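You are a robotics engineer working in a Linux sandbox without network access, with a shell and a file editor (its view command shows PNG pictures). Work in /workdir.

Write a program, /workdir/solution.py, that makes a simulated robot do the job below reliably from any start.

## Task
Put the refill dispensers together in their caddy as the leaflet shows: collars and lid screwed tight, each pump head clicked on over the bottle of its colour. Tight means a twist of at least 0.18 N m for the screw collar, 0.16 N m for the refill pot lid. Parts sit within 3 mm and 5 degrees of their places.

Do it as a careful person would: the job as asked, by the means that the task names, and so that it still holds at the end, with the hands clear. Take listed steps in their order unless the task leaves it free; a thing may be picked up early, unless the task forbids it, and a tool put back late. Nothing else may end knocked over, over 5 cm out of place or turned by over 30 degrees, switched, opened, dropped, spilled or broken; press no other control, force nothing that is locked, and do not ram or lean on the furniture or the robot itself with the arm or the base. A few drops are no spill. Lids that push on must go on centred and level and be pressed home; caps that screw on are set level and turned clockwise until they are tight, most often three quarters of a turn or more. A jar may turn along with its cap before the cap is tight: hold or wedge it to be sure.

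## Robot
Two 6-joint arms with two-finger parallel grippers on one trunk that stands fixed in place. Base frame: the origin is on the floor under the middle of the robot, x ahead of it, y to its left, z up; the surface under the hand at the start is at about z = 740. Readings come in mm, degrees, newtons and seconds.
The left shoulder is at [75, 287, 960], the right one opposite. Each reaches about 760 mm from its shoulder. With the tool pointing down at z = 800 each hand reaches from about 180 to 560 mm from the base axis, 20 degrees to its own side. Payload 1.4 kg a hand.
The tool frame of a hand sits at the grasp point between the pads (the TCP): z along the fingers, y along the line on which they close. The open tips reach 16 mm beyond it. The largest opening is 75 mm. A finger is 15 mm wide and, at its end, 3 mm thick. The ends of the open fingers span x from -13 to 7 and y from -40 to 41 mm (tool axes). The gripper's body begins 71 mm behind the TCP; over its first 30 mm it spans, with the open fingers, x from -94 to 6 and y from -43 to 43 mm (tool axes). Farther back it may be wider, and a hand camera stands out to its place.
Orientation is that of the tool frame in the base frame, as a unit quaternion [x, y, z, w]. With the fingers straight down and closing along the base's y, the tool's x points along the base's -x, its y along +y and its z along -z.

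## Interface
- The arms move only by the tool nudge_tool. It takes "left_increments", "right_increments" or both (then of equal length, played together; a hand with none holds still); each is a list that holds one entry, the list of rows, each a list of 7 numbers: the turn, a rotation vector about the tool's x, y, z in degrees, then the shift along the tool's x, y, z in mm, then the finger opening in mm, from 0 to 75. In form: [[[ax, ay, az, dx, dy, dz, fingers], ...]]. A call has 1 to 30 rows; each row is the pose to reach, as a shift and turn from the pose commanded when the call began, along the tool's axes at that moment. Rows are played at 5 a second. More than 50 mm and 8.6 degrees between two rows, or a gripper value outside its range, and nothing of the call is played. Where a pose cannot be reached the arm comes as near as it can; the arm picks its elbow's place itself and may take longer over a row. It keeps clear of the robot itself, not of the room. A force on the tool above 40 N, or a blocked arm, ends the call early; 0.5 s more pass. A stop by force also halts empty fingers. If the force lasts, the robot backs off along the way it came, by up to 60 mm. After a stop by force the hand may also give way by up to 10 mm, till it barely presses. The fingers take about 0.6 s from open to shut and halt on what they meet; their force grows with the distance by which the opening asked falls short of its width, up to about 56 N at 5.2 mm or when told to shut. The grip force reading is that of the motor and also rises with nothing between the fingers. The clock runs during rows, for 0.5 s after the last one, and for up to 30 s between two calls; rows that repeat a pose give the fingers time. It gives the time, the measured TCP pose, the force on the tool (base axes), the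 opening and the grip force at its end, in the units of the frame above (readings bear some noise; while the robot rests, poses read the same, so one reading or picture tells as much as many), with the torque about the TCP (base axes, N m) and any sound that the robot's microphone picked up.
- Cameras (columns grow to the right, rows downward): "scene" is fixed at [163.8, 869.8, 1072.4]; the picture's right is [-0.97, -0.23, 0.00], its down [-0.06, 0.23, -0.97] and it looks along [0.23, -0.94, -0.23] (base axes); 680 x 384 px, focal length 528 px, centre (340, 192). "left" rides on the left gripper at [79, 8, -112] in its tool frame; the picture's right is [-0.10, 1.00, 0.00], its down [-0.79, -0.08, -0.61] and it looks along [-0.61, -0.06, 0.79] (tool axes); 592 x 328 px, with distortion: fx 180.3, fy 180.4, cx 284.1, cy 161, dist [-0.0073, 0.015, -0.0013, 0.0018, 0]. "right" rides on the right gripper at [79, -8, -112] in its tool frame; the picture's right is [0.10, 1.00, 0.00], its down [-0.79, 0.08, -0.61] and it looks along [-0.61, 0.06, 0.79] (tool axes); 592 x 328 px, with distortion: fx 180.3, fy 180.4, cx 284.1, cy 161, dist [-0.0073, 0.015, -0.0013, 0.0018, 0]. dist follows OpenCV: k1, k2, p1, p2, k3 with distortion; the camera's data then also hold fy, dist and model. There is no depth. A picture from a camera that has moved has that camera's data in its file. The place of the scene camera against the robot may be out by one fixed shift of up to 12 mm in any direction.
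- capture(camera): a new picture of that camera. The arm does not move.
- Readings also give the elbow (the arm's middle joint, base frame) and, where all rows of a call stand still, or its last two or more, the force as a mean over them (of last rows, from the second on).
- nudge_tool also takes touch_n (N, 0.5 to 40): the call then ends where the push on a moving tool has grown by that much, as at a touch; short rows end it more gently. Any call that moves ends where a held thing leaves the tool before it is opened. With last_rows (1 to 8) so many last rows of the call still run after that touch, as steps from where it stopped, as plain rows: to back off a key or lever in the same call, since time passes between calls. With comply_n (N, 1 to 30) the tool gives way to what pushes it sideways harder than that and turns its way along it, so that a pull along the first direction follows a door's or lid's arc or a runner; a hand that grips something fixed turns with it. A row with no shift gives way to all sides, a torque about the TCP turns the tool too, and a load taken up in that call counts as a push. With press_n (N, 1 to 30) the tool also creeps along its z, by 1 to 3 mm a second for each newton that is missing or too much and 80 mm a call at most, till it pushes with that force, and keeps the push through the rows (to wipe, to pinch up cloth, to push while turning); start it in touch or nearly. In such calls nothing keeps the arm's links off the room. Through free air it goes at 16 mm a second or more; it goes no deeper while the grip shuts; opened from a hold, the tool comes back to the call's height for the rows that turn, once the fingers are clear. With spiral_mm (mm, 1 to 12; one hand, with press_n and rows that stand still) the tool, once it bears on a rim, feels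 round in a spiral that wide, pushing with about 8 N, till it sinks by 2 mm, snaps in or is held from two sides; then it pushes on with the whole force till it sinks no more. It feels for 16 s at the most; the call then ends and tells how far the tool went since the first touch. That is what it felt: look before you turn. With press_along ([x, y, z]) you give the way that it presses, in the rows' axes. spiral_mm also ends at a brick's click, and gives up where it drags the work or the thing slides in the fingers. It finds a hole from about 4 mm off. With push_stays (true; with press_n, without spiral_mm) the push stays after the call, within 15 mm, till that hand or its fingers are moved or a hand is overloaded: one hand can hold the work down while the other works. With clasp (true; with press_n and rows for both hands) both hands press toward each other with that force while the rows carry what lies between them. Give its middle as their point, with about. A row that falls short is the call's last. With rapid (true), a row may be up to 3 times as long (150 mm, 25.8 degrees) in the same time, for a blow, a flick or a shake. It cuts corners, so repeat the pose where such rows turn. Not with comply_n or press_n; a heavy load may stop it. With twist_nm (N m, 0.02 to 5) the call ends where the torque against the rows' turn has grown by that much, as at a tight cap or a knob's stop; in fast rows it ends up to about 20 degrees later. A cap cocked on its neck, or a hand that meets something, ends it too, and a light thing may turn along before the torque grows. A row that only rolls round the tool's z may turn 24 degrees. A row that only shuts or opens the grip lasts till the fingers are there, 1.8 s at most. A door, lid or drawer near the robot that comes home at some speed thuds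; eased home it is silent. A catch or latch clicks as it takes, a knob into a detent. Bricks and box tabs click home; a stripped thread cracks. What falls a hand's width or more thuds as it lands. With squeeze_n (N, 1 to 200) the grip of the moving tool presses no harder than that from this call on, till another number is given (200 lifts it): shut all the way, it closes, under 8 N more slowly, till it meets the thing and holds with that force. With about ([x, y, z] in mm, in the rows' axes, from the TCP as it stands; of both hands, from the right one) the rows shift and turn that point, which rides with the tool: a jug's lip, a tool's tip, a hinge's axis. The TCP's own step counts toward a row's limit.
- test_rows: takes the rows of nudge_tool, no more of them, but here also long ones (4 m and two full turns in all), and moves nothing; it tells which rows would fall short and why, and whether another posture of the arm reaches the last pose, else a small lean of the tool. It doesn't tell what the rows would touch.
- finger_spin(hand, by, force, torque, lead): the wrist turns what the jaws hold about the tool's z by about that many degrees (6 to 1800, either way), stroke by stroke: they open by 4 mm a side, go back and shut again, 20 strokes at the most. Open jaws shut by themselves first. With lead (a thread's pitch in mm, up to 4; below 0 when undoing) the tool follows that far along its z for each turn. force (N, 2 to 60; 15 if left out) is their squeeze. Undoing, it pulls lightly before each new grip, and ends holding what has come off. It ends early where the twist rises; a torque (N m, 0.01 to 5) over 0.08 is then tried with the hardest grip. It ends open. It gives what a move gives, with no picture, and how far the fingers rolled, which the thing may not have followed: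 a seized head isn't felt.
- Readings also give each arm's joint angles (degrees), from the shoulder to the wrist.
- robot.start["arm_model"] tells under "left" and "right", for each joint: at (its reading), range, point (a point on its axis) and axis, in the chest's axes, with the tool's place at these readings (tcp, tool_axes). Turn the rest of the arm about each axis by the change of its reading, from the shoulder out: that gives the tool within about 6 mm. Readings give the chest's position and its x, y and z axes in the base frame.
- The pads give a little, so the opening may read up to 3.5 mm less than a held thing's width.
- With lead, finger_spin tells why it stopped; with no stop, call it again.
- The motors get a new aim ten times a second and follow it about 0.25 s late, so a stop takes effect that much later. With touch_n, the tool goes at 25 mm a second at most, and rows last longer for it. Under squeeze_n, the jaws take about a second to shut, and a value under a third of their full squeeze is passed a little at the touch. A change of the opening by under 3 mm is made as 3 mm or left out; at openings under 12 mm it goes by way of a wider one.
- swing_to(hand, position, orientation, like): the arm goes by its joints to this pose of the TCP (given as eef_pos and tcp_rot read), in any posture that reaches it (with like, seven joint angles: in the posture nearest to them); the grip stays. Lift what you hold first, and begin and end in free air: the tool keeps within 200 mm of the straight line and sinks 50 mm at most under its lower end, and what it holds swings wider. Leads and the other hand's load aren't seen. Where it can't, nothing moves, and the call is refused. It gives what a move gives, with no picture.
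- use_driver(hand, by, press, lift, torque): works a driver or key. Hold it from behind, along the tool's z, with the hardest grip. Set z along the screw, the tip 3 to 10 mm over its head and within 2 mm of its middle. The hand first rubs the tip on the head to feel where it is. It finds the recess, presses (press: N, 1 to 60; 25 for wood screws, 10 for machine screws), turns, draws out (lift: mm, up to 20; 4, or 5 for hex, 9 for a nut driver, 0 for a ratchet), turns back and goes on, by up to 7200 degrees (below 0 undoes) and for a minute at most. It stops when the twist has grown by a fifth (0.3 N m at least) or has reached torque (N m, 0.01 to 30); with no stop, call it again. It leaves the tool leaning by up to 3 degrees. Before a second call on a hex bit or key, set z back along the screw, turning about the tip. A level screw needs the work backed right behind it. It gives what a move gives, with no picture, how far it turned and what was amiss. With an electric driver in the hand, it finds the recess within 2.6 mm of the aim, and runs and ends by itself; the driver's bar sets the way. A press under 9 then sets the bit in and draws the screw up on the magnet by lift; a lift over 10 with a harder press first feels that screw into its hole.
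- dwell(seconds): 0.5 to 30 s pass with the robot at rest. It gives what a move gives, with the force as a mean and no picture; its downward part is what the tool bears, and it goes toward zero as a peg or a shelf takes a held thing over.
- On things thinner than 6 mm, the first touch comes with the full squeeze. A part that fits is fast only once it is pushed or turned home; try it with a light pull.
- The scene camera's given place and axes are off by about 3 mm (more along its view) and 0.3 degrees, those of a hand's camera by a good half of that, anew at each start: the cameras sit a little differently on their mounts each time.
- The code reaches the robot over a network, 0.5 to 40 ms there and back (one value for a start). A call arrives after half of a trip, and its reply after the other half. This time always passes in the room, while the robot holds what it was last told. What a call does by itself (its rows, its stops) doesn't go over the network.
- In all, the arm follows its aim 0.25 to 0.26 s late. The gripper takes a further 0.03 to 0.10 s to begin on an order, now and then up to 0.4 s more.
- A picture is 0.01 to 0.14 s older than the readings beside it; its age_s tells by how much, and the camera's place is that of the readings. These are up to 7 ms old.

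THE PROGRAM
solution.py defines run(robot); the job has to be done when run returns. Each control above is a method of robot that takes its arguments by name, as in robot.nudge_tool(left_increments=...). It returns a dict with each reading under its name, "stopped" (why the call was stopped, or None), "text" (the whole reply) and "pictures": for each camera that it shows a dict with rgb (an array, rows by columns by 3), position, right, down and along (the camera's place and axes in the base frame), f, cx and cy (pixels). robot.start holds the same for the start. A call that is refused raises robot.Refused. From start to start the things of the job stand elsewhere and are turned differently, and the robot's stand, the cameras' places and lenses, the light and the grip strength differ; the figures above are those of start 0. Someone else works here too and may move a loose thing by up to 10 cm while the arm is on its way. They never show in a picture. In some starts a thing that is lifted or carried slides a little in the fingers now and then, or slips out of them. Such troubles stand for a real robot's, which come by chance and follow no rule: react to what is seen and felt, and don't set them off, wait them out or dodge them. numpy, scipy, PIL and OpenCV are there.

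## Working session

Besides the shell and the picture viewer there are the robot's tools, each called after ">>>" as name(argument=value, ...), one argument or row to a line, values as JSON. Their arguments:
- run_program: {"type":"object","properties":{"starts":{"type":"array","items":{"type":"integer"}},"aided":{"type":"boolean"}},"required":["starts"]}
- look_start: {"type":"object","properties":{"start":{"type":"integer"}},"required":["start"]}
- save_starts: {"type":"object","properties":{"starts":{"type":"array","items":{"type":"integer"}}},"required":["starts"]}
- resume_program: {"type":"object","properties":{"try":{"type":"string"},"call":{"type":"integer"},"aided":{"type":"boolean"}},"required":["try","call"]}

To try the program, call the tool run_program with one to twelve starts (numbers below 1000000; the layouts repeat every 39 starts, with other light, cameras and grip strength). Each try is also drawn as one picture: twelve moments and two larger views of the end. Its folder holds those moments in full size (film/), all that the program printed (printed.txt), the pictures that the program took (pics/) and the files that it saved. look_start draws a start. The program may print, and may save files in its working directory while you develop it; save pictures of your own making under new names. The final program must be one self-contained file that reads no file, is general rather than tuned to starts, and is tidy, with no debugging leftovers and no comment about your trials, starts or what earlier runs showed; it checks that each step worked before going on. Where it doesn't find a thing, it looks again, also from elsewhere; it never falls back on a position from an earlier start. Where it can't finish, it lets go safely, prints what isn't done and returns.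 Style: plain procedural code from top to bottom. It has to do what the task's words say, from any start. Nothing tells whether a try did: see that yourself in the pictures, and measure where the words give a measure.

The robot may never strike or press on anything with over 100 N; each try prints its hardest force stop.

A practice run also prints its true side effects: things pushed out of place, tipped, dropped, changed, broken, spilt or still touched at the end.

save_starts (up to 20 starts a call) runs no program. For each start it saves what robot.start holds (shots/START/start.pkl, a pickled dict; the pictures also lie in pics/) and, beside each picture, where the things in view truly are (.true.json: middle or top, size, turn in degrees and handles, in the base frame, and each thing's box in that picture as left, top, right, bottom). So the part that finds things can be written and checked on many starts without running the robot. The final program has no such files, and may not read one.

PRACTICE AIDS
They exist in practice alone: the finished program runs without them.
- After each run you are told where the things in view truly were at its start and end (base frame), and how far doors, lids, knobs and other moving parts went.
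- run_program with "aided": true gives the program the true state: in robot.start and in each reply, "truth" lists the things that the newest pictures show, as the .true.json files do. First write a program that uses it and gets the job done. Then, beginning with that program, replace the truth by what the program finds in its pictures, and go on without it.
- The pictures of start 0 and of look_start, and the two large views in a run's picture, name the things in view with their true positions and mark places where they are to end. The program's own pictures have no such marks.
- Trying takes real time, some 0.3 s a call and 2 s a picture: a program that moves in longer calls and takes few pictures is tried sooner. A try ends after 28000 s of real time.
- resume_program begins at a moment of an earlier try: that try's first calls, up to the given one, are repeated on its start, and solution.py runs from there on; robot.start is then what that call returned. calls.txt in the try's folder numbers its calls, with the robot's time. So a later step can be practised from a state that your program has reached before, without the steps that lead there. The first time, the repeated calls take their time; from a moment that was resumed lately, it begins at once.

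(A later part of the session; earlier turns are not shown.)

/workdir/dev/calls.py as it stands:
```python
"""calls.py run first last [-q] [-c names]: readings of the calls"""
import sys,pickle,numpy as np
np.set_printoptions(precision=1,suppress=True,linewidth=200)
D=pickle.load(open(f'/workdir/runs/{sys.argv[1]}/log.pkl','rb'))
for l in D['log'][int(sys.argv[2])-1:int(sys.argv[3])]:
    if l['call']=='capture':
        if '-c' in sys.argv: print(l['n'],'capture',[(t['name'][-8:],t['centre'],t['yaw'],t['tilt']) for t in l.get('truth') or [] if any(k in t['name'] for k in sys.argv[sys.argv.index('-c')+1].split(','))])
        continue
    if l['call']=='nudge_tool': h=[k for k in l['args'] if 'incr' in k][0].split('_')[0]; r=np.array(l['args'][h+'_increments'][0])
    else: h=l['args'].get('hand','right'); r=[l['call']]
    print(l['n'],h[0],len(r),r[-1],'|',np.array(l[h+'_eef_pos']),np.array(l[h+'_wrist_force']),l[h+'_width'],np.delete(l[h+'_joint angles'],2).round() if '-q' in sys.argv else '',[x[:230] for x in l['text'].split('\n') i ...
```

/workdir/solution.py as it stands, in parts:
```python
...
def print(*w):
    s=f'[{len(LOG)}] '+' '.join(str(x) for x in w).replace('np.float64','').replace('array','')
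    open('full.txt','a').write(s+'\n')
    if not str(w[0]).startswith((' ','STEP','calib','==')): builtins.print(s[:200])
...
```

>>> run_program(
  starts=[78005,78006,78007,78008,78009,78010,78011,78012,78013,78014,78015,78016],
)

```text
start 78005: the program ran to its end; ended at 1668 s after 854 calls; force stops 0; side effects: none; picture: runs/055_start78005/film.png
truly, at the start (base frame, mm): bottle caddy middle [443.0, 62.0, 755.0], turned -95.0 degrees; cleanser dispenser middle [460.0, 285.0, 795.0], turned -90.0 degrees; pump insert middle [480.0, -135.0, 812.0], turned -90.0 degrees; toner dispenser middle [460.0, 415.0, 795.0], turned -90.0 degrees; pump insert middle [480.0, -205.0, 812.0], turned -90.0 degrees; lotion dispenser middle [571.0, 306.0, 787.0], turned 39.0 degrees; pump insert middle [480.0, -275.0, 812.0], turned -90.0 degrees; refill pot middle [389.0, 383.0, 776.0], turned 100.0 degrees; screw collar middle [410.0, -135.0, 756.0], turned -90.0 degrees; pump head middle [375.0, -203.0, 757.0], turned 147.0 degrees; screw collar middle [435.0, -201.0, 756.0], turned -96.0 degrees; pump head middle [347.0, -275.0, 757.0], turned -90.0 degrees; screw collar middle [423.0, -284.0, 756.0], turned 42.0 degrees; pump head middle [303.0, -174.0, 749.0], turned 61.0 degrees; refill pot lid middle [541.0, 226.0, 748.0], turned -99.0 degrees; pump board middle [415.0, -205.0, 789.0], turned -90.0 degrees
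truly, at the end (base frame, mm): bottle caddy middle [319.0, 68.0, 755.0], turned 90.0 degrees; cleanser dispenser middle [320.0, -25.0, 795.0], turned -91.0 degrees; pump insert middle [318.0, 98.0, 816.0], turned -95.0 degrees; toner dispenser middle [319.0, 37.0, 795.0], turned 179.0 degrees; pump insert middle [319.0, 37.0, 816.0], turned -90.0 degrees; lotion dispenser middle [319.0, 99.0, 795.0], turned -91.0 degrees; pump insert middle [319.0, -25.0, 816.0], turned -75.0 degrees; refill pot middle [318.0, 161.0, 776.0], turned -1.0 degrees; screw collar middle [320.0, -25.0, 838.0], turned 131.0 degrees; pump head middle [328.0, -25.0, 871.0], turned 90.0 degrees; screw collar middle [319.0, 99.0, 838.0], turned -93.0 degrees; pump head middle [328.0, 37.0, 871.0], turned 90.0 degrees; screw collar middle [319.0, 37.0, 838.0], turned -72.0 degrees; pump head middle [327.0, 98.0, 871.0], turned 90.0 degrees; refill pot lid middle [318.0, 161.0, 801.0], turned 172.0 degrees; bottle board middle [415.0, 350.0, 745.0], turned -90.0 degrees
[76] the caddy to a handy place: it has slipped
[719] the lid on the pot: it is not where it was
[854] All done.

start 78006: the program ran to its end; ended at 1536 s after 753 calls; force stops 0; side effects: none; picture: runs/055_start78006/film.png
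truly, at the start (base frame, mm): bottle caddy middle [471.0, -49.0, 755.0], turned -161.0 degrees; cleanser dispenser middle [616.0, 164.0, 787.0], turned 87.0 degrees; pump insert middle [527.0, -225.0, 812.0], turned -89.0 degrees; toner dispenser middle [488.0, 334.0, 795.0], turned -94.0 degrees; pump insert middle [528.0, -295.0, 812.0], turned -89.0 degrees; lotion dispenser middle [522.0, 215.0, 795.0], turned -144.0 degrees; pump insert middle [529.0, -365.0, 812.0], turned -89.0 degrees; refill pot middle [420.0, 290.0, 776.0], turned -90.0 degrees; screw collar middle [417.0, -217.0, 756.0], turned -28.0 degrees; pump head middle [438.0, -296.0, 757.0], turned -61.0 degrees; screw collar middle [385.0, -379.0, 756.0], turned 0.0 degrees; pump head middle [619.0, -314.0, 749.0], turned 57.0 degrees; screw collar middle [457.0, -345.0, 756.0], turned 32.0 degrees; pump head middle [366.0, -285.0, 757.0], turned -138.0 degrees; refill pot lid middle [431.0, 220.0, 756.0], turned -41.0 degrees; bottle board middle [465.0, 250.0, 745.0], turned -90.0 degrees
truly, at the end (base frame, mm): bottle caddy middle [309.0, -15.0, 755.0], turned 90.0 degrees; cleanser dispenser middle [309.0, -108.0, 795.0], turned -1.0 degrees; pump insert middle [310.0, -107.0, 816.0], turned -105.0 degrees; toner dispenser middle [309.0, -45.0, 795.0], turned 179.0 degrees; pump insert middle [309.0, -46.0, 816.0], turned -74.0 degrees; lotion dispenser middle [309.0, 16.0, 795.0], turned 179.0 degrees; pump insert middle [310.0, 16.0, 816.0], turned -62.0 degrees; refill pot middle [310.0, 78.0, 776.0], turned -2.0 degrees; screw collar middle [309.0, -45.0, 838.0], turned -102.0 degrees; pump head middle [319.0, -107.0, 871.0], turned 90.0 degrees; screw collar middle [309.0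, -108.0, 838.0], turned 20.0 degrees; pump head middle [318.0, -46.0, 871.0], turned 90.0 degrees; screw collar middle [309.0, 16.0, 838.0], turned 115.0 degrees; pump head middle [318.0, 16.0, 871.0], turned 89.0 degrees; refill pot lid middle [310.0, 78.0, 801.0], turned 176.0 degrees; pump board middle [463.0, -296.0, 789.0], turned -89.0 degrees
[753] All done.

start 78007: the program ran to its end; ended at 1553 s after 816 calls; force stops 0; side effects: none; picture: runs/055_start78007/film.png
truly, at the start (base frame, mm): bottle caddy middle [371.0, -110.0, 755.0], turned -171.0 degrees; cleanser dispenser middle [410.0, 135.0, 795.0], turned -90.0 degrees; pump insert middle [409.0, -259.0, 812.0], turned -88.0 degrees; toner dispenser middle [429.0, 283.0, 795.0], turned -95.0 degrees; pump insert middle [411.0, -329.0, 812.0], turned -88.0 degrees; lotion dispenser middle [521.0, 236.0, 787.0], turned 141.0 degrees; pump insert middle [413.0, -399.0, 812.0], turned -88.0 degrees; refill pot middle [320.0, 240.0, 776.0], turned -90.0 degrees; screw collar middle [308.0, -249.0, 756.0], turned -2.0 degrees; pump head middle [293.0, -388.0, 757.0], turned -53.0 degrees; screw collar middle [516.0, -405.0, 748.0], turned -37.0 degrees; pump head middle [509.0, -465.0, 749.0], turned 126.0 degrees; screw collar middle [519.0, -329.0, 748.0], turned -53.0 degrees; pump head middle [265.0, -255.0, 757.0], turned -166.0 degrees; refill pot lid middle [310.0, 143.0, 756.0], turned 163.0 degrees; pump board middle [346.0, -331.0, 789.0], turned -88.0 degrees
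truly, at the end (base frame, mm): bottle caddy middle [300.0, -55.0, 755.0], turned 90.0 degrees; cleanser dispenser middle [299.0, -148.0, 795.0], turned 179.0 degrees; pump insert middle [300.0, -148.0, 816.0], turned -96.0 degrees; toner dispenser middle [299.0, -86.0, 795.0], turned 179.0 degrees; pump insert middle [300.0, -87.0, 816.0], turned -86.0 degrees; lotion dispenser middle [300.0, -24.0, 795.0], turned 89.0 degrees; pump insert middle [300.0, -24.0, 816.0], turned -62.0 degrees; refill pot middle [300.0, 38.0, 776.0], turned -91.0 degrees; screw collar middle [299.0, -148.0, 838.0], turned -60.0 degrees; pump head middle [309.0, -147.0, 871.0], turned 91.0 degrees; screw collar middle [299.0, -86.0, 838.0], turned -3.0 degrees; pump head middle [308.0, -86.0, 871.0], turned 91.0 degrees; screw collar middle [300.0, -24.0, 838.0], turned -14.0 degrees; pump head middle [308.0, -23.0, 871.0], turned 90.0 degrees; refill pot lid middle [300.0, 38.0, 801.0], turned 31.0 degrees; pump board middle [346.0, -332.0, 789.0], turned -88.0 degrees
[816] All done.

start 78008: the program ran to its end; ended at 1475 s after 734 calls; force stops 0; side effects: none; picture: runs/055_start78008/film.png
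truly, at the start (base frame, mm): bottle caddy middle [440.0, -71.0, 755.0], turned -81.0 degrees; cleanser dispenser middle [507.0, 227.0, 787.0], turned -50.0 degrees; pump insert middle [429.0, -289.0, 812.0], turned -91.0 degrees; toner dispenser middle [378.0, 278.0, 795.0], turned 6.0 degrees; pump insert middle [427.0, -359.0, 812.0], turned -91.0 degrees; lotion dispenser middle [524.0, 155.0, 787.0], turned -118.0 degrees; refill pot middle [345.0, 213.0, 776.0], turned -118.0 degrees; screw collar middle [334.0, -279.0, 756.0], turned -31.0 degrees; pump head middle [294.0, -357.0, 757.0], turned -91.0 degrees; screw collar middle [499.0, -452.0, 748.0], turned 79.0 degrees; pump head middle [382.0, -332.0, 757.0], turned -115.0 degrees; screw collar middle [362.0, -394.0, 756.0], turned 76.0 degrees; pump head middle [274.0, -268.0, 757.0], turned 42.0 degrees; refill pot lid middle [324.0, 129.0, 756.0], turned 56.0 degrees; pump board middle [362.0, -358.0, 789.0], turned -91.0 degrees; bottle board middle [365.0, 200.0, 745.0], turned -90.0 degrees
truly, at the end (base frame, mm): bottle caddy middle [343.0, -69.0, 755.0], turned 61.0 degrees; cleanser dispenser middle [297.0, -151.0, 795.0], turned -119.0 degrees; pump insert middle [357.0, -42.0, 816.0], turned -117.0 degrees; toner dispenser middle [328.0, -96.0, 795.0], turned -30.0 degrees; pump insert middle [327.0, -96.0, 816.0], turned -106.0 degrees; lotion dispenser middle [358.0, -42.0, 795.0], turned 150.0 degrees; pump insert middle [296.0, -151.0, 816.0], turned -99.0 degrees; refill pot middle [388.0, 12.0, 776.0], turned -31.0 degrees; screw collar middle [297.0, -151.0, 838.0], turned -144.0 degrees; pump head middle [304.0, -155.0, 871.0], turned 61.0 degrees; screw collar middle [358.0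, -42.0, 838.0], turned 38.0 degrees; pump head middle [334.0, -100.0, 871.0], turned 60.0 degrees; screw collar middle [328.0, -96.0, 838.0], turned 156.0 degrees; pump head middle [365.0, -46.0, 871.0], turned 61.0 degrees; refill pot lid middle [388.0, 12.0, 801.0], turned -82.0 degrees; pump board middle [362.0, -358.0, 789.0], turned -91.0 degrees
[734] All done.

start 78009: the program ran to its end; ended at 1777 s after 910 calls; force stops 0; side effects: none; picture: runs/055_start78009/film.png
truly, at the start (base frame, mm): bottle caddy middle [361.0, -5.0, 755.0], turned -5.0 degrees; cleanser dispenser middle [369.0, 215.0, 795.0], turned 65.0 degrees; pump insert middle [432.0, -190.0, 812.0], turned -95.0 degrees; toner dispenser middle [367.0, 354.0, 795.0], turned -178.0 degrees; pump insert middle [427.0, -259.0, 812.0], turned -95.0 degrees; lotion dispenser middle [290.0, 242.0, 795.0], turned -79.0 degrees; refill pot middle [504.0, 175.0, 768.0], turned 159.0 degrees; screw collar middle [327.0, -187.0, 756.0], turned 5.0 degrees; pump head middle [304.0, -277.0, 757.0], turned -96.0 degrees; screw collar middle [524.0, -325.0, 748.0], turned -6.0 degrees; pump head middle [380.0, -270.0, 757.0], turned 74.0 degrees; screw collar middle [351.0, -323.0, 756.0], turned -95.0 degrees; pump head middle [272.0, -203.0, 757.0], turned -58.0 degrees; refill pot lid middle [495.0, 311.0, 748.0], turned 94.0 degrees; pump board middle [362.0, -254.0, 789.0], turned -95.0 degrees; bottle board middle [349.0, 289.0, 745.0], turned -89.0 degrees
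truly, at the end (base frame, mm): bottle caddy middle [307.0, 28.0, 755.0], turned 88.0 degrees; cleanser dispenser middle [304.0, -65.0, 795.0], turned 87.0 degrees; pump insert middle [307.0, 59.0, 816.0], turned -77.0 degrees; toner dispenser middle [306.0, -3.0, 795.0], turned 87.0 degrees; pump insert middle [305.0, -3.0, 816.0], turned -93.0 degrees; lotion dispenser middle [308.0, 59.0, 795.0], turned -93.0 degrees; pump insert middle [304.0, -65.0, 816.0], turned -85.0 degrees; refill pot middle [310.0, 121.0, 776.0], turned -94.0 degrees; screw collar middle [304.0, -65.0, 838.0], turned -78.0 degrees; pump head middle [312.0, -65.0, 871.0], turned 87.0 degrees; screw collar middle [308.0, 59.0, 838.0], turned -41.0 degrees; pump head middle [314.0, -3.0, 871.0], turned 88.0 degrees; screw collar middle [306.0, -3.0, 838.0], turned -78.0 degrees; pump head middle [316.0, 59.0, 871.0], turned 90.0 degrees; refill pot lid middle [310.0, 121.0, 801.0], turned -93.0 degrees; bottle board middle [349.0, 289.0, 745.0], turned -89.0 degrees
[441] a collar on the blue bottle: it is not where it was
[910] All done.

start 78010: the program ran to its end; ended at 1515 s after 773 calls; force stops 0; side effects: none; picture: runs/055_start78010/film.png
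truly, at the start (base frame, mm): bottle caddy middle [464.0, -113.0, 755.0], turned 14.0 degrees; cleanser dispenser middle [508.0, 120.0, 795.0], turned -94.0 degrees; pump insert middle [530.0, -285.0, 812.0], turned -90.0 degrees; toner dispenser middle [510.0, 265.0, 795.0], turned -90.0 degrees; pump insert middle [530.0, -355.0, 812.0], turned -90.0 degrees; lotion dispenser middle [614.0, 145.0, 787.0], turned 1.0 degrees; pump insert middle [530.0, -425.0, 812.0], turned -90.0 degrees; refill pot middle [420.0, 240.0, 776.0], turned -90.0 degrees; screw collar middle [460.0, -285.0, 756.0], turned -90.0 degrees; pump head middle [381.0, -356.0, 757.0], turned -145.0 degrees; screw collar middle [460.0, -355.0, 756.0], turned -90.0 degrees; pump head middle [463.0, -406.0, 757.0], turned 23.0 degrees; screw collar middle [619.0, -371.0, 748.0], turned 129.0 degrees; pump head middle [375.0, -283.0, 757.0], turned 172.0 degrees; refill pot lid middle [420.0, 160.0, 756.0], turned -90.0 degrees; pump board middle [465.0, -355.0, 789.0], turned -90.0 degrees
truly, at the end (base frame, mm): bottle caddy middle [319.0, 1.0, 755.0], turned 101.0 degrees; cleanser dispenser middle [337.0, -90.0, 795.0], turned -79.0 degrees; pump insert middle [314.0, 32.0, 816.0], turned -72.0 degrees; toner dispenser middle [325.0, -29.0, 795.0], turned -168.0 degrees; pump insert middle [324.0, -30.0, 816.0], turned -70.0 degrees; lotion dispenser middle [313.0, 32.0, 795.0], turned -80.0 degrees; pump insert middle [337.0, -90.0, 816.0], turned -65.0 degrees; refill pot middle [302.0, 92.0, 776.0], turned 9.0 degrees; screw collar middle [325.0, -29.0, 838.0], turned -101.0 degrees; pump head middle [346.0, -89.0, 871.0], turned 100.0 degrees; screw collar middle [337.0, -90.0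, 838.0], turned 13.0 degrees; pump head middle [333.0, -28.0, 871.0], turned 100.0 degrees; screw collar middle [313.0, 32.0, 838.0], turned 95.0 degrees; pump head middle [322.0, 34.0, 871.0], turned 101.0 degrees; refill pot lid middle [302.0, 92.0, 801.0], turned 157.0 degrees; pump board middle [465.0, -355.0, 789.0], turned -90.0 degrees
[400] a collar on the blue bottle: it is not where it was
[773] All done.

start 78011: the program ran to its end; ended at 1580 s after 816 calls; force stops 0; side effects: none; picture: runs/055_start78011/film.png
truly, at the start (base frame, mm): bottle caddy middle [396.0, 42.0, 755.0], turned -155.0 degrees; cleanser dispenser middle [537.0, 223.0, 787.0], turned -15.0 degrees; pump insert middle [480.0, -135.0, 812.0], turned -90.0 degrees; toner dispenser middle [460.0, 415.0, 795.0], turned -90.0 degrees; pump insert middle [480.0, -205.0, 812.0], turned -90.0 degrees; lotion dispenser middle [564.0, 366.0, 787.0], turned -177.0 degrees; pump insert middle [480.0, -275.0, 812.0], turned -90.0 degrees; refill pot middle [370.0, 390.0, 776.0], turned -90.0 degrees; screw collar middle [410.0, -135.0, 756.0], turned -90.0 degrees; screw collar middle [410.0, -205.0, 756.0], turned -90.0 degrees; pump head middle [342.0, -219.0, 757.0], turned -70.0 degrees; screw collar middle [352.0, -299.0, 756.0], turned 137.0 degrees; pump head middle [294.0, -211.0, 749.0], turned -173.0 degrees; refill pot lid middle [438.0, 304.0, 756.0], turned 111.0 degrees; pump board middle [415.0, -205.0, 789.0], turned -90.0 degrees; bottle board middle [415.0, 350.0, 745.0], turned -90.0 degrees
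truly, at the end (base frame, mm): bottle caddy middle [324.0, 53.0, 755.0], turned 89.0 degrees; cleanser dispenser middle [322.0, -40.0, 795.0], turned -2.0 degrees; pump insert middle [322.0, -41.0, 816.0], turned -105.0 degrees; toner dispenser middle [324.0, 22.0, 795.0], turned 179.0 degrees; pump insert middle [324.0, 22.0, 816.0], turned -91.0 degrees; lotion dispenser middle [325.0, 84.0, 795.0], turned 88.0 degrees; pump insert middle [325.0, 84.0, 816.0], turned -60.0 degrees; refill pot middle [326.0, 146.0, 776.0], turned 177.0 degrees; screw collar middle [324.0, 22.0, 838.0], turned 128.0 degrees; pump head middle [330.0, -41.0, 871.0], turned 89.0 degrees; screw collar middle [325.0, 84.0, 838.0], turned -50.0 degrees; pump head middle [332.0, 22.0, 871.0], turned 88.0 degrees; screw collar middle [322.0, -40.0, 838.0], turned -158.0 degrees; pump head middle [334.0, 84.0, 871.0], turned 88.0 degrees; refill pot lid middle [326.0, 146.0, 801.0], turned -22.0 degrees; bottle board middle [415.0, 350.0, 745.0], turned -90.0 degrees
[816] All done.

start 78012: the program ran to its end; ended at 1521 s after 789 calls; force stops 0; side effects: none; picture: runs/055_start78012/film.png
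truly, at the start (base frame, mm): bottle caddy middle [414.0, 81.0, 755.0], turned 76.0 degrees; cleanser dispenser middle [522.0, 359.0, 787.0], turned 134.0 degrees; pump insert middle [430.0, -135.0, 812.0], turned -90.0 degrees; toner dispenser middle [410.0, 415.0, 795.0], turned -90.0 degrees; pump insert middle [430.0, -205.0, 812.0], turned -90.0 degrees; lotion dispenser middle [422.0, 323.0, 795.0], turned 127.0 degrees; pump insert middle [430.0, -275.0, 812.0], turned -90.0 degrees; refill pot middle [307.0, 337.0, 776.0], turned 177.0 degrees; screw collar middle [360.0, -135.0, 756.0], turned -90.0 degrees; pump head middle [516.0, -291.0, 749.0], turned -68.0 degrees; screw collar middle [359.0, -299.0, 756.0], turned 30.0 degrees; pump head middle [336.0, -238.0, 757.0], turned -172.0 degrees; screw collar middle [300.0, -171.0, 756.0], turned 37.0 degrees; pump head middle [306.0, -122.0, 757.0], turned -81.0 degrees; refill pot lid middle [343.0, 277.0, 756.0], turned 79.0 degrees; bottle board middle [365.0, 350.0, 745.0], turned -90.0 degrees
truly, at the end (base frame, mm): bottle caddy middle [308.0, 72.0, 755.0], turned 88.0 degrees; cleanser dispenser middle [304.0, -21.0, 795.0], turned 87.0 degrees; pump insert middle [304.0, -21.0, 816.0], turned -104.0 degrees; toner dispenser middle [307.0, 41.0, 795.0], turned 177.0 degrees; lotion dispenser middle [309.0, 104.0, 795.0], turned 87.0 degrees; refill pot middle [312.0, 165.0, 776.0], turned 176.0 degrees; screw collar middle [307.0, 41.0, 838.0], turned -89.0 degrees; pump head middle [313.0, -22.0, 871.0], turned 87.0 degrees; screw collar middle [309.0, 104.0, 838.0], turned -80.0 degrees; pump head middle [315.0, 40.0, 871.0], turned 90.0 degrees; screw collar middle [304.0, -21.0, 838.0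], turned -6.0 degrees; pump head middle [318.0, 102.0, 871.0], turned 87.0 degrees; refill pot lid middle [312.0, 165.0, 801.0], turned -7.0 degrees; bottle board middle [365.0, 350.0, 745.0], turned -90.0 degrees; pump board middle [365.0, -205.0, 789.0], turned -90.0 degrees; pyjama shorts middle [556.0, -466.0, 774.0], its own corners (two of the hem, then the upper outer ends) [[566.0, -421.0, 741.0], [437.0, -430.0, 741.0], [438.0, -534.0, 745.0], [586.0, -560.0, 742.0]], the middle of its top edge [480.0, -487.0, 741.0], 18% lying open
[553] the green head on its bottle: it is not where it was
[789] All done.

start 78013: the program ran to its end; ended at 1444 s after 740 calls; force stops 0; side effects: none; picture: runs/055_start78013/film.png
truly, at the start (base frame, mm): bottle caddy middle [421.0, -12.0, 755.0], turned 52.0 degrees; cleanser dispenser middle [560.0, 244.0, 787.0], turned -139.0 degrees; pump insert middle [480.0, -235.0, 812.0], turned -90.0 degrees; toner dispenser middle [460.0, 315.0, 795.0], turned -90.0 degrees; pump insert middle [480.0, -305.0, 812.0], turned -90.0 degrees; lotion dispenser middle [372.0, 184.0, 795.0], turned -144.0 degrees; pump insert middle [480.0, -375.0, 812.0], turned -90.0 degrees; refill pot middle [345.0, 290.0, 777.0], turned -114.0 degrees; screw collar middle [377.0, -225.0, 756.0], turned -1.0 degrees; pump head middle [343.0, -353.0, 757.0], turned 43.0 degrees; screw collar middle [577.0, -348.0, 748.0], turned -79.0 degrees; pump head middle [563.0, -278.0, 749.0], turned 120.0 degrees; screw collar middle [412.0, -285.0, 756.0], turned 7.0 degrees; pump head middle [329.0, -239.0, 757.0], turned 175.0 degrees; refill pot lid middle [445.0, 169.0, 756.0], turned -46.0 degrees; pump board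 middle [415.0, -305.0, 789.0], turned -90.0 degrees
truly, at the end (base frame, mm): bottle caddy middle [322.0, -20.0, 755.0], turned 80.0 degrees; cleanser dispenser middle [305.0, -112.0, 795.0], turned 169.0 degrees; pump insert middle [328.0, 10.0, 816.0], turned -100.0 degrees; toner dispenser middle [316.0, -51.0, 795.0], turned 169.0 degrees; pump insert middle [315.0, -51.0, 816.0], turned -88.0 degrees; lotion dispenser middle [327.0, 10.0, 795.0], turned -101.0 degrees; pump insert middle [305.0, -112.0, 816.0], turned -79.0 degrees; refill pot middle [338.0, 71.0, 776.0], turned 168.0 degrees; screw collar middle [305.0, -112.0, 838.0], turned -80.0 degrees; pump head middle [314.0, -113.0, 871.0], turned 82.0 degrees; screw collar middle [327.0, 10.0, 838.0], turned -9.0 degrees; pump head middle [324.0, -52.0, 871.0], turned 79.0 degrees; screw collar middle [316.0, -51.0, 838.0], turned -143.0 degrees; pump head middle [336.0, 8.0, 871.0], turned 79.0 degrees; refill pot lid middle [338.0, 71.0, 801.0], turned -132.0 degrees; pump board middle [415.0, -305.0, 789.0], turned -90.0 degrees
[740] All done.

start 78014: the program ran to its end; ended at 1767 s after 906 calls; force stops 0; side effects: none; picture: runs/055_start78014/film.png
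truly, at the start (base frame, mm): bottle caddy middle [420.0, 106.0, 755.0], turned 138.0 degrees; cleanser dispenser middle [549.0, 410.0, 787.0], turned -66.0 degrees; pump insert middle [480.0, -85.0, 812.0], turned -90.0 degrees; toner dispenser middle [460.0, 465.0, 795.0], turned -90.0 degrees; pump insert middle [480.0, -155.0, 812.0], turned -90.0 degrees; lotion dispenser middle [557.0, 304.0, 787.0], turned 89.0 degrees; pump insert middle [480.0, -225.0, 812.0], turned -90.0 degrees; refill pot middle [369.0, 407.0, 776.0], turned 128.0 degrees; screw collar middle [346.0, -93.0, 756.0], turned 129.0 degrees; pump head middle [436.0, -125.0, 757.0], turned -78.0 degrees; screw collar middle [570.0, -124.0, 748.0], turned -89.0 degrees; pump head middle [346.0, -225.0, 757.0], turned -90.0 degrees; screw collar middle [410.0, -176.0, 756.0], turned 6.0 degrees; pump head middle [376.0, -275.0, 749.0], turned -175.0 degrees; refill pot lid middle [367.0, 325.0, 756.0], turned 79.0 degrees; pump board middle [415.0, -155.0, 789.0], turned -90.0 degrees
truly, at the end (base frame, mm): bottle caddy middle [304.0, 112.0, 755.0], turned 90.0 degrees; cleanser dispenser middle [304.0, 19.0, 795.0], turned 179.0 degrees; pump insert middle [305.0, 143.0, 816.0], turned -81.0 degrees; toner dispenser middle [305.0, 81.0, 795.0], turned 180.0 degrees; pump insert middle [305.0, 81.0, 816.0], turned -73.0 degrees; lotion dispenser middle [305.0, 143.0, 795.0], turned 0.0 degrees; pump insert middle [305.0, 20.0, 816.0], turned -91.0 degrees; refill pot middle [304.0, 205.0, 776.0], turned 88.0 degrees; screw collar middle [304.0, 19.0, 838.0], turned 86.0 degrees; pump head middle [313.0, 20.0, 871.0], turned 89.0 degrees; screw collar middle [305.0, 143.0, 838.0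], turned -165.0 degrees; pump head middle [313.0, 81.0, 871.0], turned 90.0 degrees; screw collar middle [305.0, 81.0, 838.0], turned 7.0 degrees; pump head middle [313.0, 143.0, 871.0], turned 89.0 degrees; refill pot lid middle [304.0, 205.0, 801.0], turned -110.0 degrees; bottle board middle [415.0, 400.0, 745.0], turned -90.0 degrees
[906] All done.

start 78015: the program ran to its end; ended at 1849 s after 938 calls; force stops 0; side effects: none; picture: runs/055_start78015/film.png
truly, at the start (base frame, mm): bottle caddy middle [401.0, 36.0, 755.0], turned -16.0 degrees; cleanser dispenser middle [355.0, 243.0, 795.0], turned -102.0 degrees; pump insert middle [480.0, -185.0, 812.0], turned -90.0 degrees; toner dispenser middle [460.0, 365.0, 795.0], turned -90.0 degrees; pump insert middle [480.0, -255.0, 812.0], turned -90.0 degrees; lotion dispenser middle [572.0, 338.0, 787.0], turned -150.0 degrees; pump insert middle [480.0, -325.0, 812.0], turned -90.0 degrees; refill pot middle [341.0, 325.0, 776.0], turned -92.0 degrees; screw collar middle [429.0, -174.0, 756.0], turned -36.0 degrees; pump head middle [398.0, -333.0, 757.0], turned 146.0 degrees; screw collar middle [339.0, -347.0, 756.0], turned 79.0 degrees; pump head middle [560.0, -354.0, 749.0], turned 144.0 degrees; screw collar middle [428.0, -248.0, 756.0], turned 75.0 degrees; pump head middle [377.0, -187.0, 757.0], turned 24.0 degrees; refill pot lid middle [401.0, 320.0, 756.0], turned -92.0 degrees; pump board middle [415.0, -255.0, 789.0], turned -90.0 degrees
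truly, at the end (base frame, mm): bottle caddy middle [318.0, 22.0, 755.0], turned 90.0 degrees; cleanser dispenser middle [318.0, -71.0, 795.0], turned -91.0 degrees; pump insert middle [317.0, 53.0, 816.0], turned -87.0 degrees; toner dispenser middle [319.0, -9.0, 795.0], turned 180.0 degrees; pump insert middle [318.0, -9.0, 816.0], turned -76.0 degrees; lotion dispenser middle [318.0, 54.0, 795.0], turned 90.0 degrees; pump insert middle [318.0, -71.0, 816.0], turned -78.0 degrees; refill pot middle [318.0, 115.0, 776.0], turned -91.0 degrees; screw collar middle [318.0, 54.0, 838.0], turned 146.0 degrees; pump head middle [327.0, -71.0, 871.0], turned 91.0 degrees; screw collar middle [318.0, -71.0, 838.0], turned 130.0 degrees; pump head middle [327.0, -9.0, 871.0], turned 90.0 degrees; screw collar middle [319.0, -9.0, 838.0], turned -94.0 degrees; pump head middle [326.0, 53.0, 871.0], turned 90.0 degrees; refill pot lid middle [318.0, 115.0, 801.0], turned 114.0 degrees; bottle board middle [415.0, 300.0, 745.0], turned -90.0 degrees
[677] the blue head on its bottle: the fingers shut to 0 mm instead of 35 mm
[938] All done.

start 78016: the program ran to its end; ended at 1743 s after 895 calls; force stops 0; side effects: none; picture: runs/055_start78016/film.png
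truly, at the start (base frame, mm): bottle caddy middle [432.0, 40.0, 755.0], turned 149.0 degrees; cleanser dispenser middle [441.0, 281.0, 795.0], turned 95.0 degrees; pump insert middle [480.0, -135.0, 812.0], turned -90.0 degrees; toner dispenser middle [460.0, 415.0, 795.0], turned -90.0 degrees; pump insert middle [480.0, -205.0, 812.0], turned -90.0 degrees; lotion dispenser middle [361.0, 323.0, 795.0], turned 161.0 degrees; pump insert middle [480.0, -275.0, 812.0], turned -90.0 degrees; refill pot middle [370.0, 390.0, 776.0], turned -90.0 degrees; screw collar middle [410.0, -135.0, 756.0], turned -90.0 degrees; pump head middle [554.0, -194.0, 749.0], turned -11.0 degrees; screw collar middle [435.0, -185.0, 756.0], turned 1.0 degrees; pump head middle [336.0, -260.0, 757.0], turned -112.0 degrees; screw collar middle [420.0, -259.0, 756.0], turned -121.0 degrees; pump head middle [267.0, -195.0, 747.0], turned -103.0 degrees; refill pot lid middle [563.0, 299.0, 748.0], turned -74.0 degrees; bottle board middle [415.0, 350.0, 745.0], turned -90.0 degrees
truly, at the end (base frame, mm): bottle caddy middle [300.0, 64.0, 755.0], turned 89.0 degrees; cleanser dispenser middle [297.0, -29.0, 795.0], turned 89.0 degrees; pump insert middle [300.0, 95.0, 816.0], turned -96.0 degrees; toner dispenser middle [299.0, 32.0, 795.0], turned 179.0 degrees; lotion dispenser middle [300.0, 94.0, 795.0], turned 179.0 degrees; pump insert middle [297.0, -29.0, 816.0], turned -77.0 degrees; refill pot middle [301.0, 157.0, 776.0], turned 178.0 degrees; screw collar middle [297.0, -29.0, 838.0], turned 123.0 degrees; pump head middle [306.0, -29.0, 871.0], turned 89.0 degrees; screw collar middle [300.0, 94.0, 838.0], turned 9.0 degrees; pump head middle [308.0, 32.0, 871.0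], turned 87.0 degrees; screw collar middle [299.0, 32.0, 838.0], turned -104.0 degrees; pump head middle [309.0, 95.0, 871.0], turned 89.0 degrees; refill pot lid middle [301.0, 157.0, 801.0], turned 31.0 degrees; bottle board middle [415.0, 350.0, 745.0], turned -90.0 degrees; pump board middle [415.0, -205.0, 789.0], turned -90.0 degrees
[601] the green head on its bottle: it is not where it was
[895] All done.
```

```bash
cd /workdir; sed -n '/STEP the caddy/,/STEP the gold/p' runs/055_start78005/full.txt | cut -c1-200; python3 dev/calls.py 055_start78005 68 82 | cut -c1-170; echo; awk -F'[][]' '$2>=655 && $2<=740' runs/055_start78015/full.txt | grep "plan\|shut\|drag\|: " | cut -c1-330
```

```text
[58] STEP the caddy to a handy place
[60]   refit caddy 158 0.98 [ 0.45 -0.1   0.08 -0.01 -0.01 -0.02]
[62]   refit caddy 168 0.93 [-0.44  0.58  0.34  0.13  0.01 -0.02]
[62]   lettering 1 14.065062
[64]   refit caddy 158 0.97 [ 0.15 -0.58 -0.02 -0.04  0.01  0.08]
[64]  plan caddy None [437.17  53.97 755.41] 0 -96 9 8 [((8.7), 'right', (90, (15.0), 0), ([315.,  60., 740.]), 0)]
[67]   refit caddy 157 0.97 [ 0.05  1.13  0.15 -0.05 -0.07 -0.07]
[67]   refit caddy 157 0.97 [-0.01  0.01  0.07 -0.02 -0.06 -0.01]
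[69]   refit caddy 148 0.98 [-0.81  0.13 -0.48 -0.03 -0.04  0.02]
[69]   refit caddy 306 0.94 [ 1.36 -0.09 -0.75 -0.01 -0.08 -0.04]
[72]   refit caddy 134 0.97 [-0.79  0.25  0.3   0.01 -0.03 -0.05]
[72]   shut 20.5 [ 0.33  0.12 -0.07  0.07 -0.12 -0.13]
[74]   load caddy 134 0.98 [-0.02 -0.01  0.03 -0.   -0.06  0.02] 20.5
[76]   aim here [ 0.32 -0.32 -0.   -0.03 -0.02 -0.03] 0.0
[76] the caddy to a handy place: it has slipped
[81]   refit caddy 148 0.23 [ 5.4   0.45  0.07  0.   -0.01  1.03]
[81]   caddy search 1 159 0.9745096441699157 [  8.1    0.53   0.21  -0.01  -0.03 -25.64]
[83]   refit caddy 163 0.97 [-0.43  0.06 -0.13 -0.01  0.    0.03]
[85]   refit caddy 163 0.97 [ 0.01  0.11 -0.07 -0.01  0.   -0.06]
[85]  plan caddy None [381.83  22.96 755.02] 0 -26 13 8 [((4.2), 'left', (270, (7.5), 0), ([315.,  60., 740.]), 0)]
[88]   refit caddy 154 0.98 [ 1.13 -1.33 -0.12  0.07 -0.07  0.12]
[88]   refit caddy 154 0.98 [ 0.    0.01 -0.06  0.06 -0.05  0.01]
[90]   refit caddy 146 0.97 [-0.53 -0.11 -0.07  0.05 -0.02  0.06]
[90]   refit caddy 300 0.97 [ 0.32  0.24  0.19  0.08 -0.02 -0.06]
[95]   refit caddy 134 0.97 [ 0.57 -0.28 -0.02  0.02 -0.06 -0.02]
[95]   shut 20.6 [-0.57  0.7  -1.3  -0.21  0.01 -0.22]
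[97]   load caddy 134 0.97 [-0.02  0.02 -0.    0.03 -0.02  0.02] 20.6
[99]   load caddy 134 0.94 [-0.11  0.1  -0.06 -0.05  0.02 -0.12] 20.6
[105]   refit caddy 150 0.99 [-1.07  2.32 -0.04  0.01  0.   -0.44]
[105] == checkpoint 105 the gold pot into its pocket 49
[105] STEP the gold pot into its pocket
68 r 6 [ 0.4 -0.1 -0.1 13.1 -1.5 34.2 38. ] | [439.   81.  788.3] [1.  1.2 0.3] 38.0  
70 r 7 [ 0.1 -0.1 -0.1  2.1 -2.3 13.  38. ] | [440.2  80.8 776.5] [1.2 0.2 1.5] 38.0  
71 r 2 [-0.5  0.1  0.3 -0.9  1.9 -3.8  0. ] | [440.   80.5 776.7] [-1.  -1.5 -0.5] 20.5  
73 r 5 [  0.   -0.   -0.   -7.6   2.  -23.7   0. ] | [434.6  74.8 785.5] [-3.  -2.5 -3.9] 20.5  
75 r 30 [ -32.7    9.9 -142.4   86.8  -31.8  -47.5    0. ] | [371.9  47.4 818.9] [ 0.  -1.1 -0.2] 0.0  ['stopped in row 22 (right hand): the held thing left the tool; the
76 r 1 swing_to | [372.2  47.1 818.9] [-1.3 -1.1  0.1] 0.0  
77 r 2 [ 0.   0.   0.   0.3 -0.4 -0.   0. ] | [372.3  47.1 818.9] [1.4 0.2 0.5] 0.0  
78 r 2 [ 0.  0.  0.  0.  0.  0. 12.] | [372.3  47.  818.9] [-0.1  0.3  0.5] 12.0  
79 r 9 [  0.    0.    0.1  -4.4  -2.8 -49.7  12. ] | [372.8  45.8 864.4] [-0.5 -0.6 -1.7] 12.0  
80 r 12 [  3.9 -10.1  39.1  21.   22.2 -25.   75. ] | [345.9  25.3 888.1] [2.2 2.5 0.4] 74.7  
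82 r 3 [ 0.2 -0.   0.7 -6.4 -4.8  1.5 75. ] | [355.2  26.6 893.2] [-2.2 -1.3 -1.3] 74.7  

[669]  plan head blue [ 280.98 -478.75  748.99] 90 119 18 60 [((16.5), 'right', (193.5, (52.5), 0), ([ 360., -480.,  740.]), 0)]
[677] the blue head on its bottle: the fingers shut to 0 mm instead of 35 mm
[688]  plan head blue [ 265.14 -474.81  748.99] 90 106 12 60 [((14.9), 'right', (193.5, (52.5), 0), ([ 360., -480.,  740.]), 0)]
[696]   shut 34.2 [ 1.74  0.79 -2.61 -0.16 -0.2   0.19]
[707]  plan head blue [ 355.94 -477.78  749.  ] 0 124 65 60 [((0.6), 'right', (262, (0.0), 0), ([310.75, -12.09, 867.28]), 0)]
[716]   shut 16.8 [ 0.09  0.44 -0.26 -0.12  0.03 -0.12]
```

```bash
cd /workdir && export OMP_NUM_THREADS=1 OPENBLAS_NUM_THREADS=1 && python3 dev/final.py && cp solution.py final_056.py && wc -l solution.py && grep -n "note(" solution.py | head; grep -n "open(\|pickle\|truth\|imwrite\|\.save(" solution.py | head; python3 -c "import ast;ast.parse(open('/workdir/solution.py').read());print('ok')"; grep -n "print(" solution.py | head -30
```

```text
2326 lines
attributes never read {'number'}
long lines 0
2325 solution.py
ok
1975:        print(f"getting clear: {mishap}")
2301:            print(f"{what}: {mishap}")
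2325:    print("Not done: " + "; ".join(left) if left else "All done.")
```

```bash
cd /workdir; sed -n 1,60p solution.py
```

```text
"""Puts the refill dispensers together in their caddy.

The hand cameras first look over the table, and both arms are calibrated on the caddy. The caddy is stood where
both hands reach it, and the leaflet's steps follow: jars, inserts, collars, heads, lid. Each part is found from
close by, gripped, measured in the fingers, felt into its place and checked there. A step that goes wrong raises
Mishap; the hands are then cleared and the step is tried in another way.

Lengths are in mm and angles in degrees; poses are 4 x 4 matrices in the base frame.
"""
import functools
import itertools
from types import SimpleNamespace

import cv2
import numpy as np
from scipy.linalg import block_diag
from scipy.spatial.transform import Rotation

TABLE = 740.0
UP = np.array([0.0, 0.0, 1.0])
SIDE = {"left": 1.0, "right": -1.0}
JOINT_RANGE = np.array([[-148, 173], [-88, 118], [29, 175], [-88, 88], [2, 178], [-118, 118]], float)
TOOL_DOWN = np.diag([-1.0, 1.0, -1.0])
BACKLASH = np.array([0.12, 0.0, 0.0, 0.0, 0.05, 0.0])
FRICTION = np.array([0.14, 0.35, 0.17, 0.22, 0.22, 0.18])  # degrees by which a moving joint trails
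STIFFNESS = np.array([1.35, 1.35, 1.35, 0.175, 0.175, 0.175])  # N m a degree
WRIST_TO_TCP = np.array([-44.0, 0.0, -166.3])

S = SimpleNamespace()  # the robot, its readings and calibration, and what is known of the things


class Mishap(Exception):
    """A step has not gone as planned."""


TROUBLES = (Mishap, ValueError, TypeError, IndexError, cv2.error)  # the rest come of pictures that make no sense


# ---------------------------------------------------------------- geometry and kinematics

def rot_x(a):
    c, s = np.cos(np.radians(a)), np.sin(np.radians(a))
    return np.array([[1, 0, 0], [0, c, -s], [0, s, c]])


def rot_y(a):
    c, s = np.cos(np.radians(a)), np.sin(np.radians(a))
    return np.array([[c, 0, s], [0, 1, 0], [-s, 0, c]])


def rot_z(a):
    c, s = np.cos(np.radians(a)), np.sin(np.radians(a))
    return np.array([[c, -s, 0], [s, c, 0], [0, 0, 1]])


def rot(vector):
    return cv2.Rodrigues(np.radians(np.asarray(vector, float)))[0]


def rot_vector(R):
```

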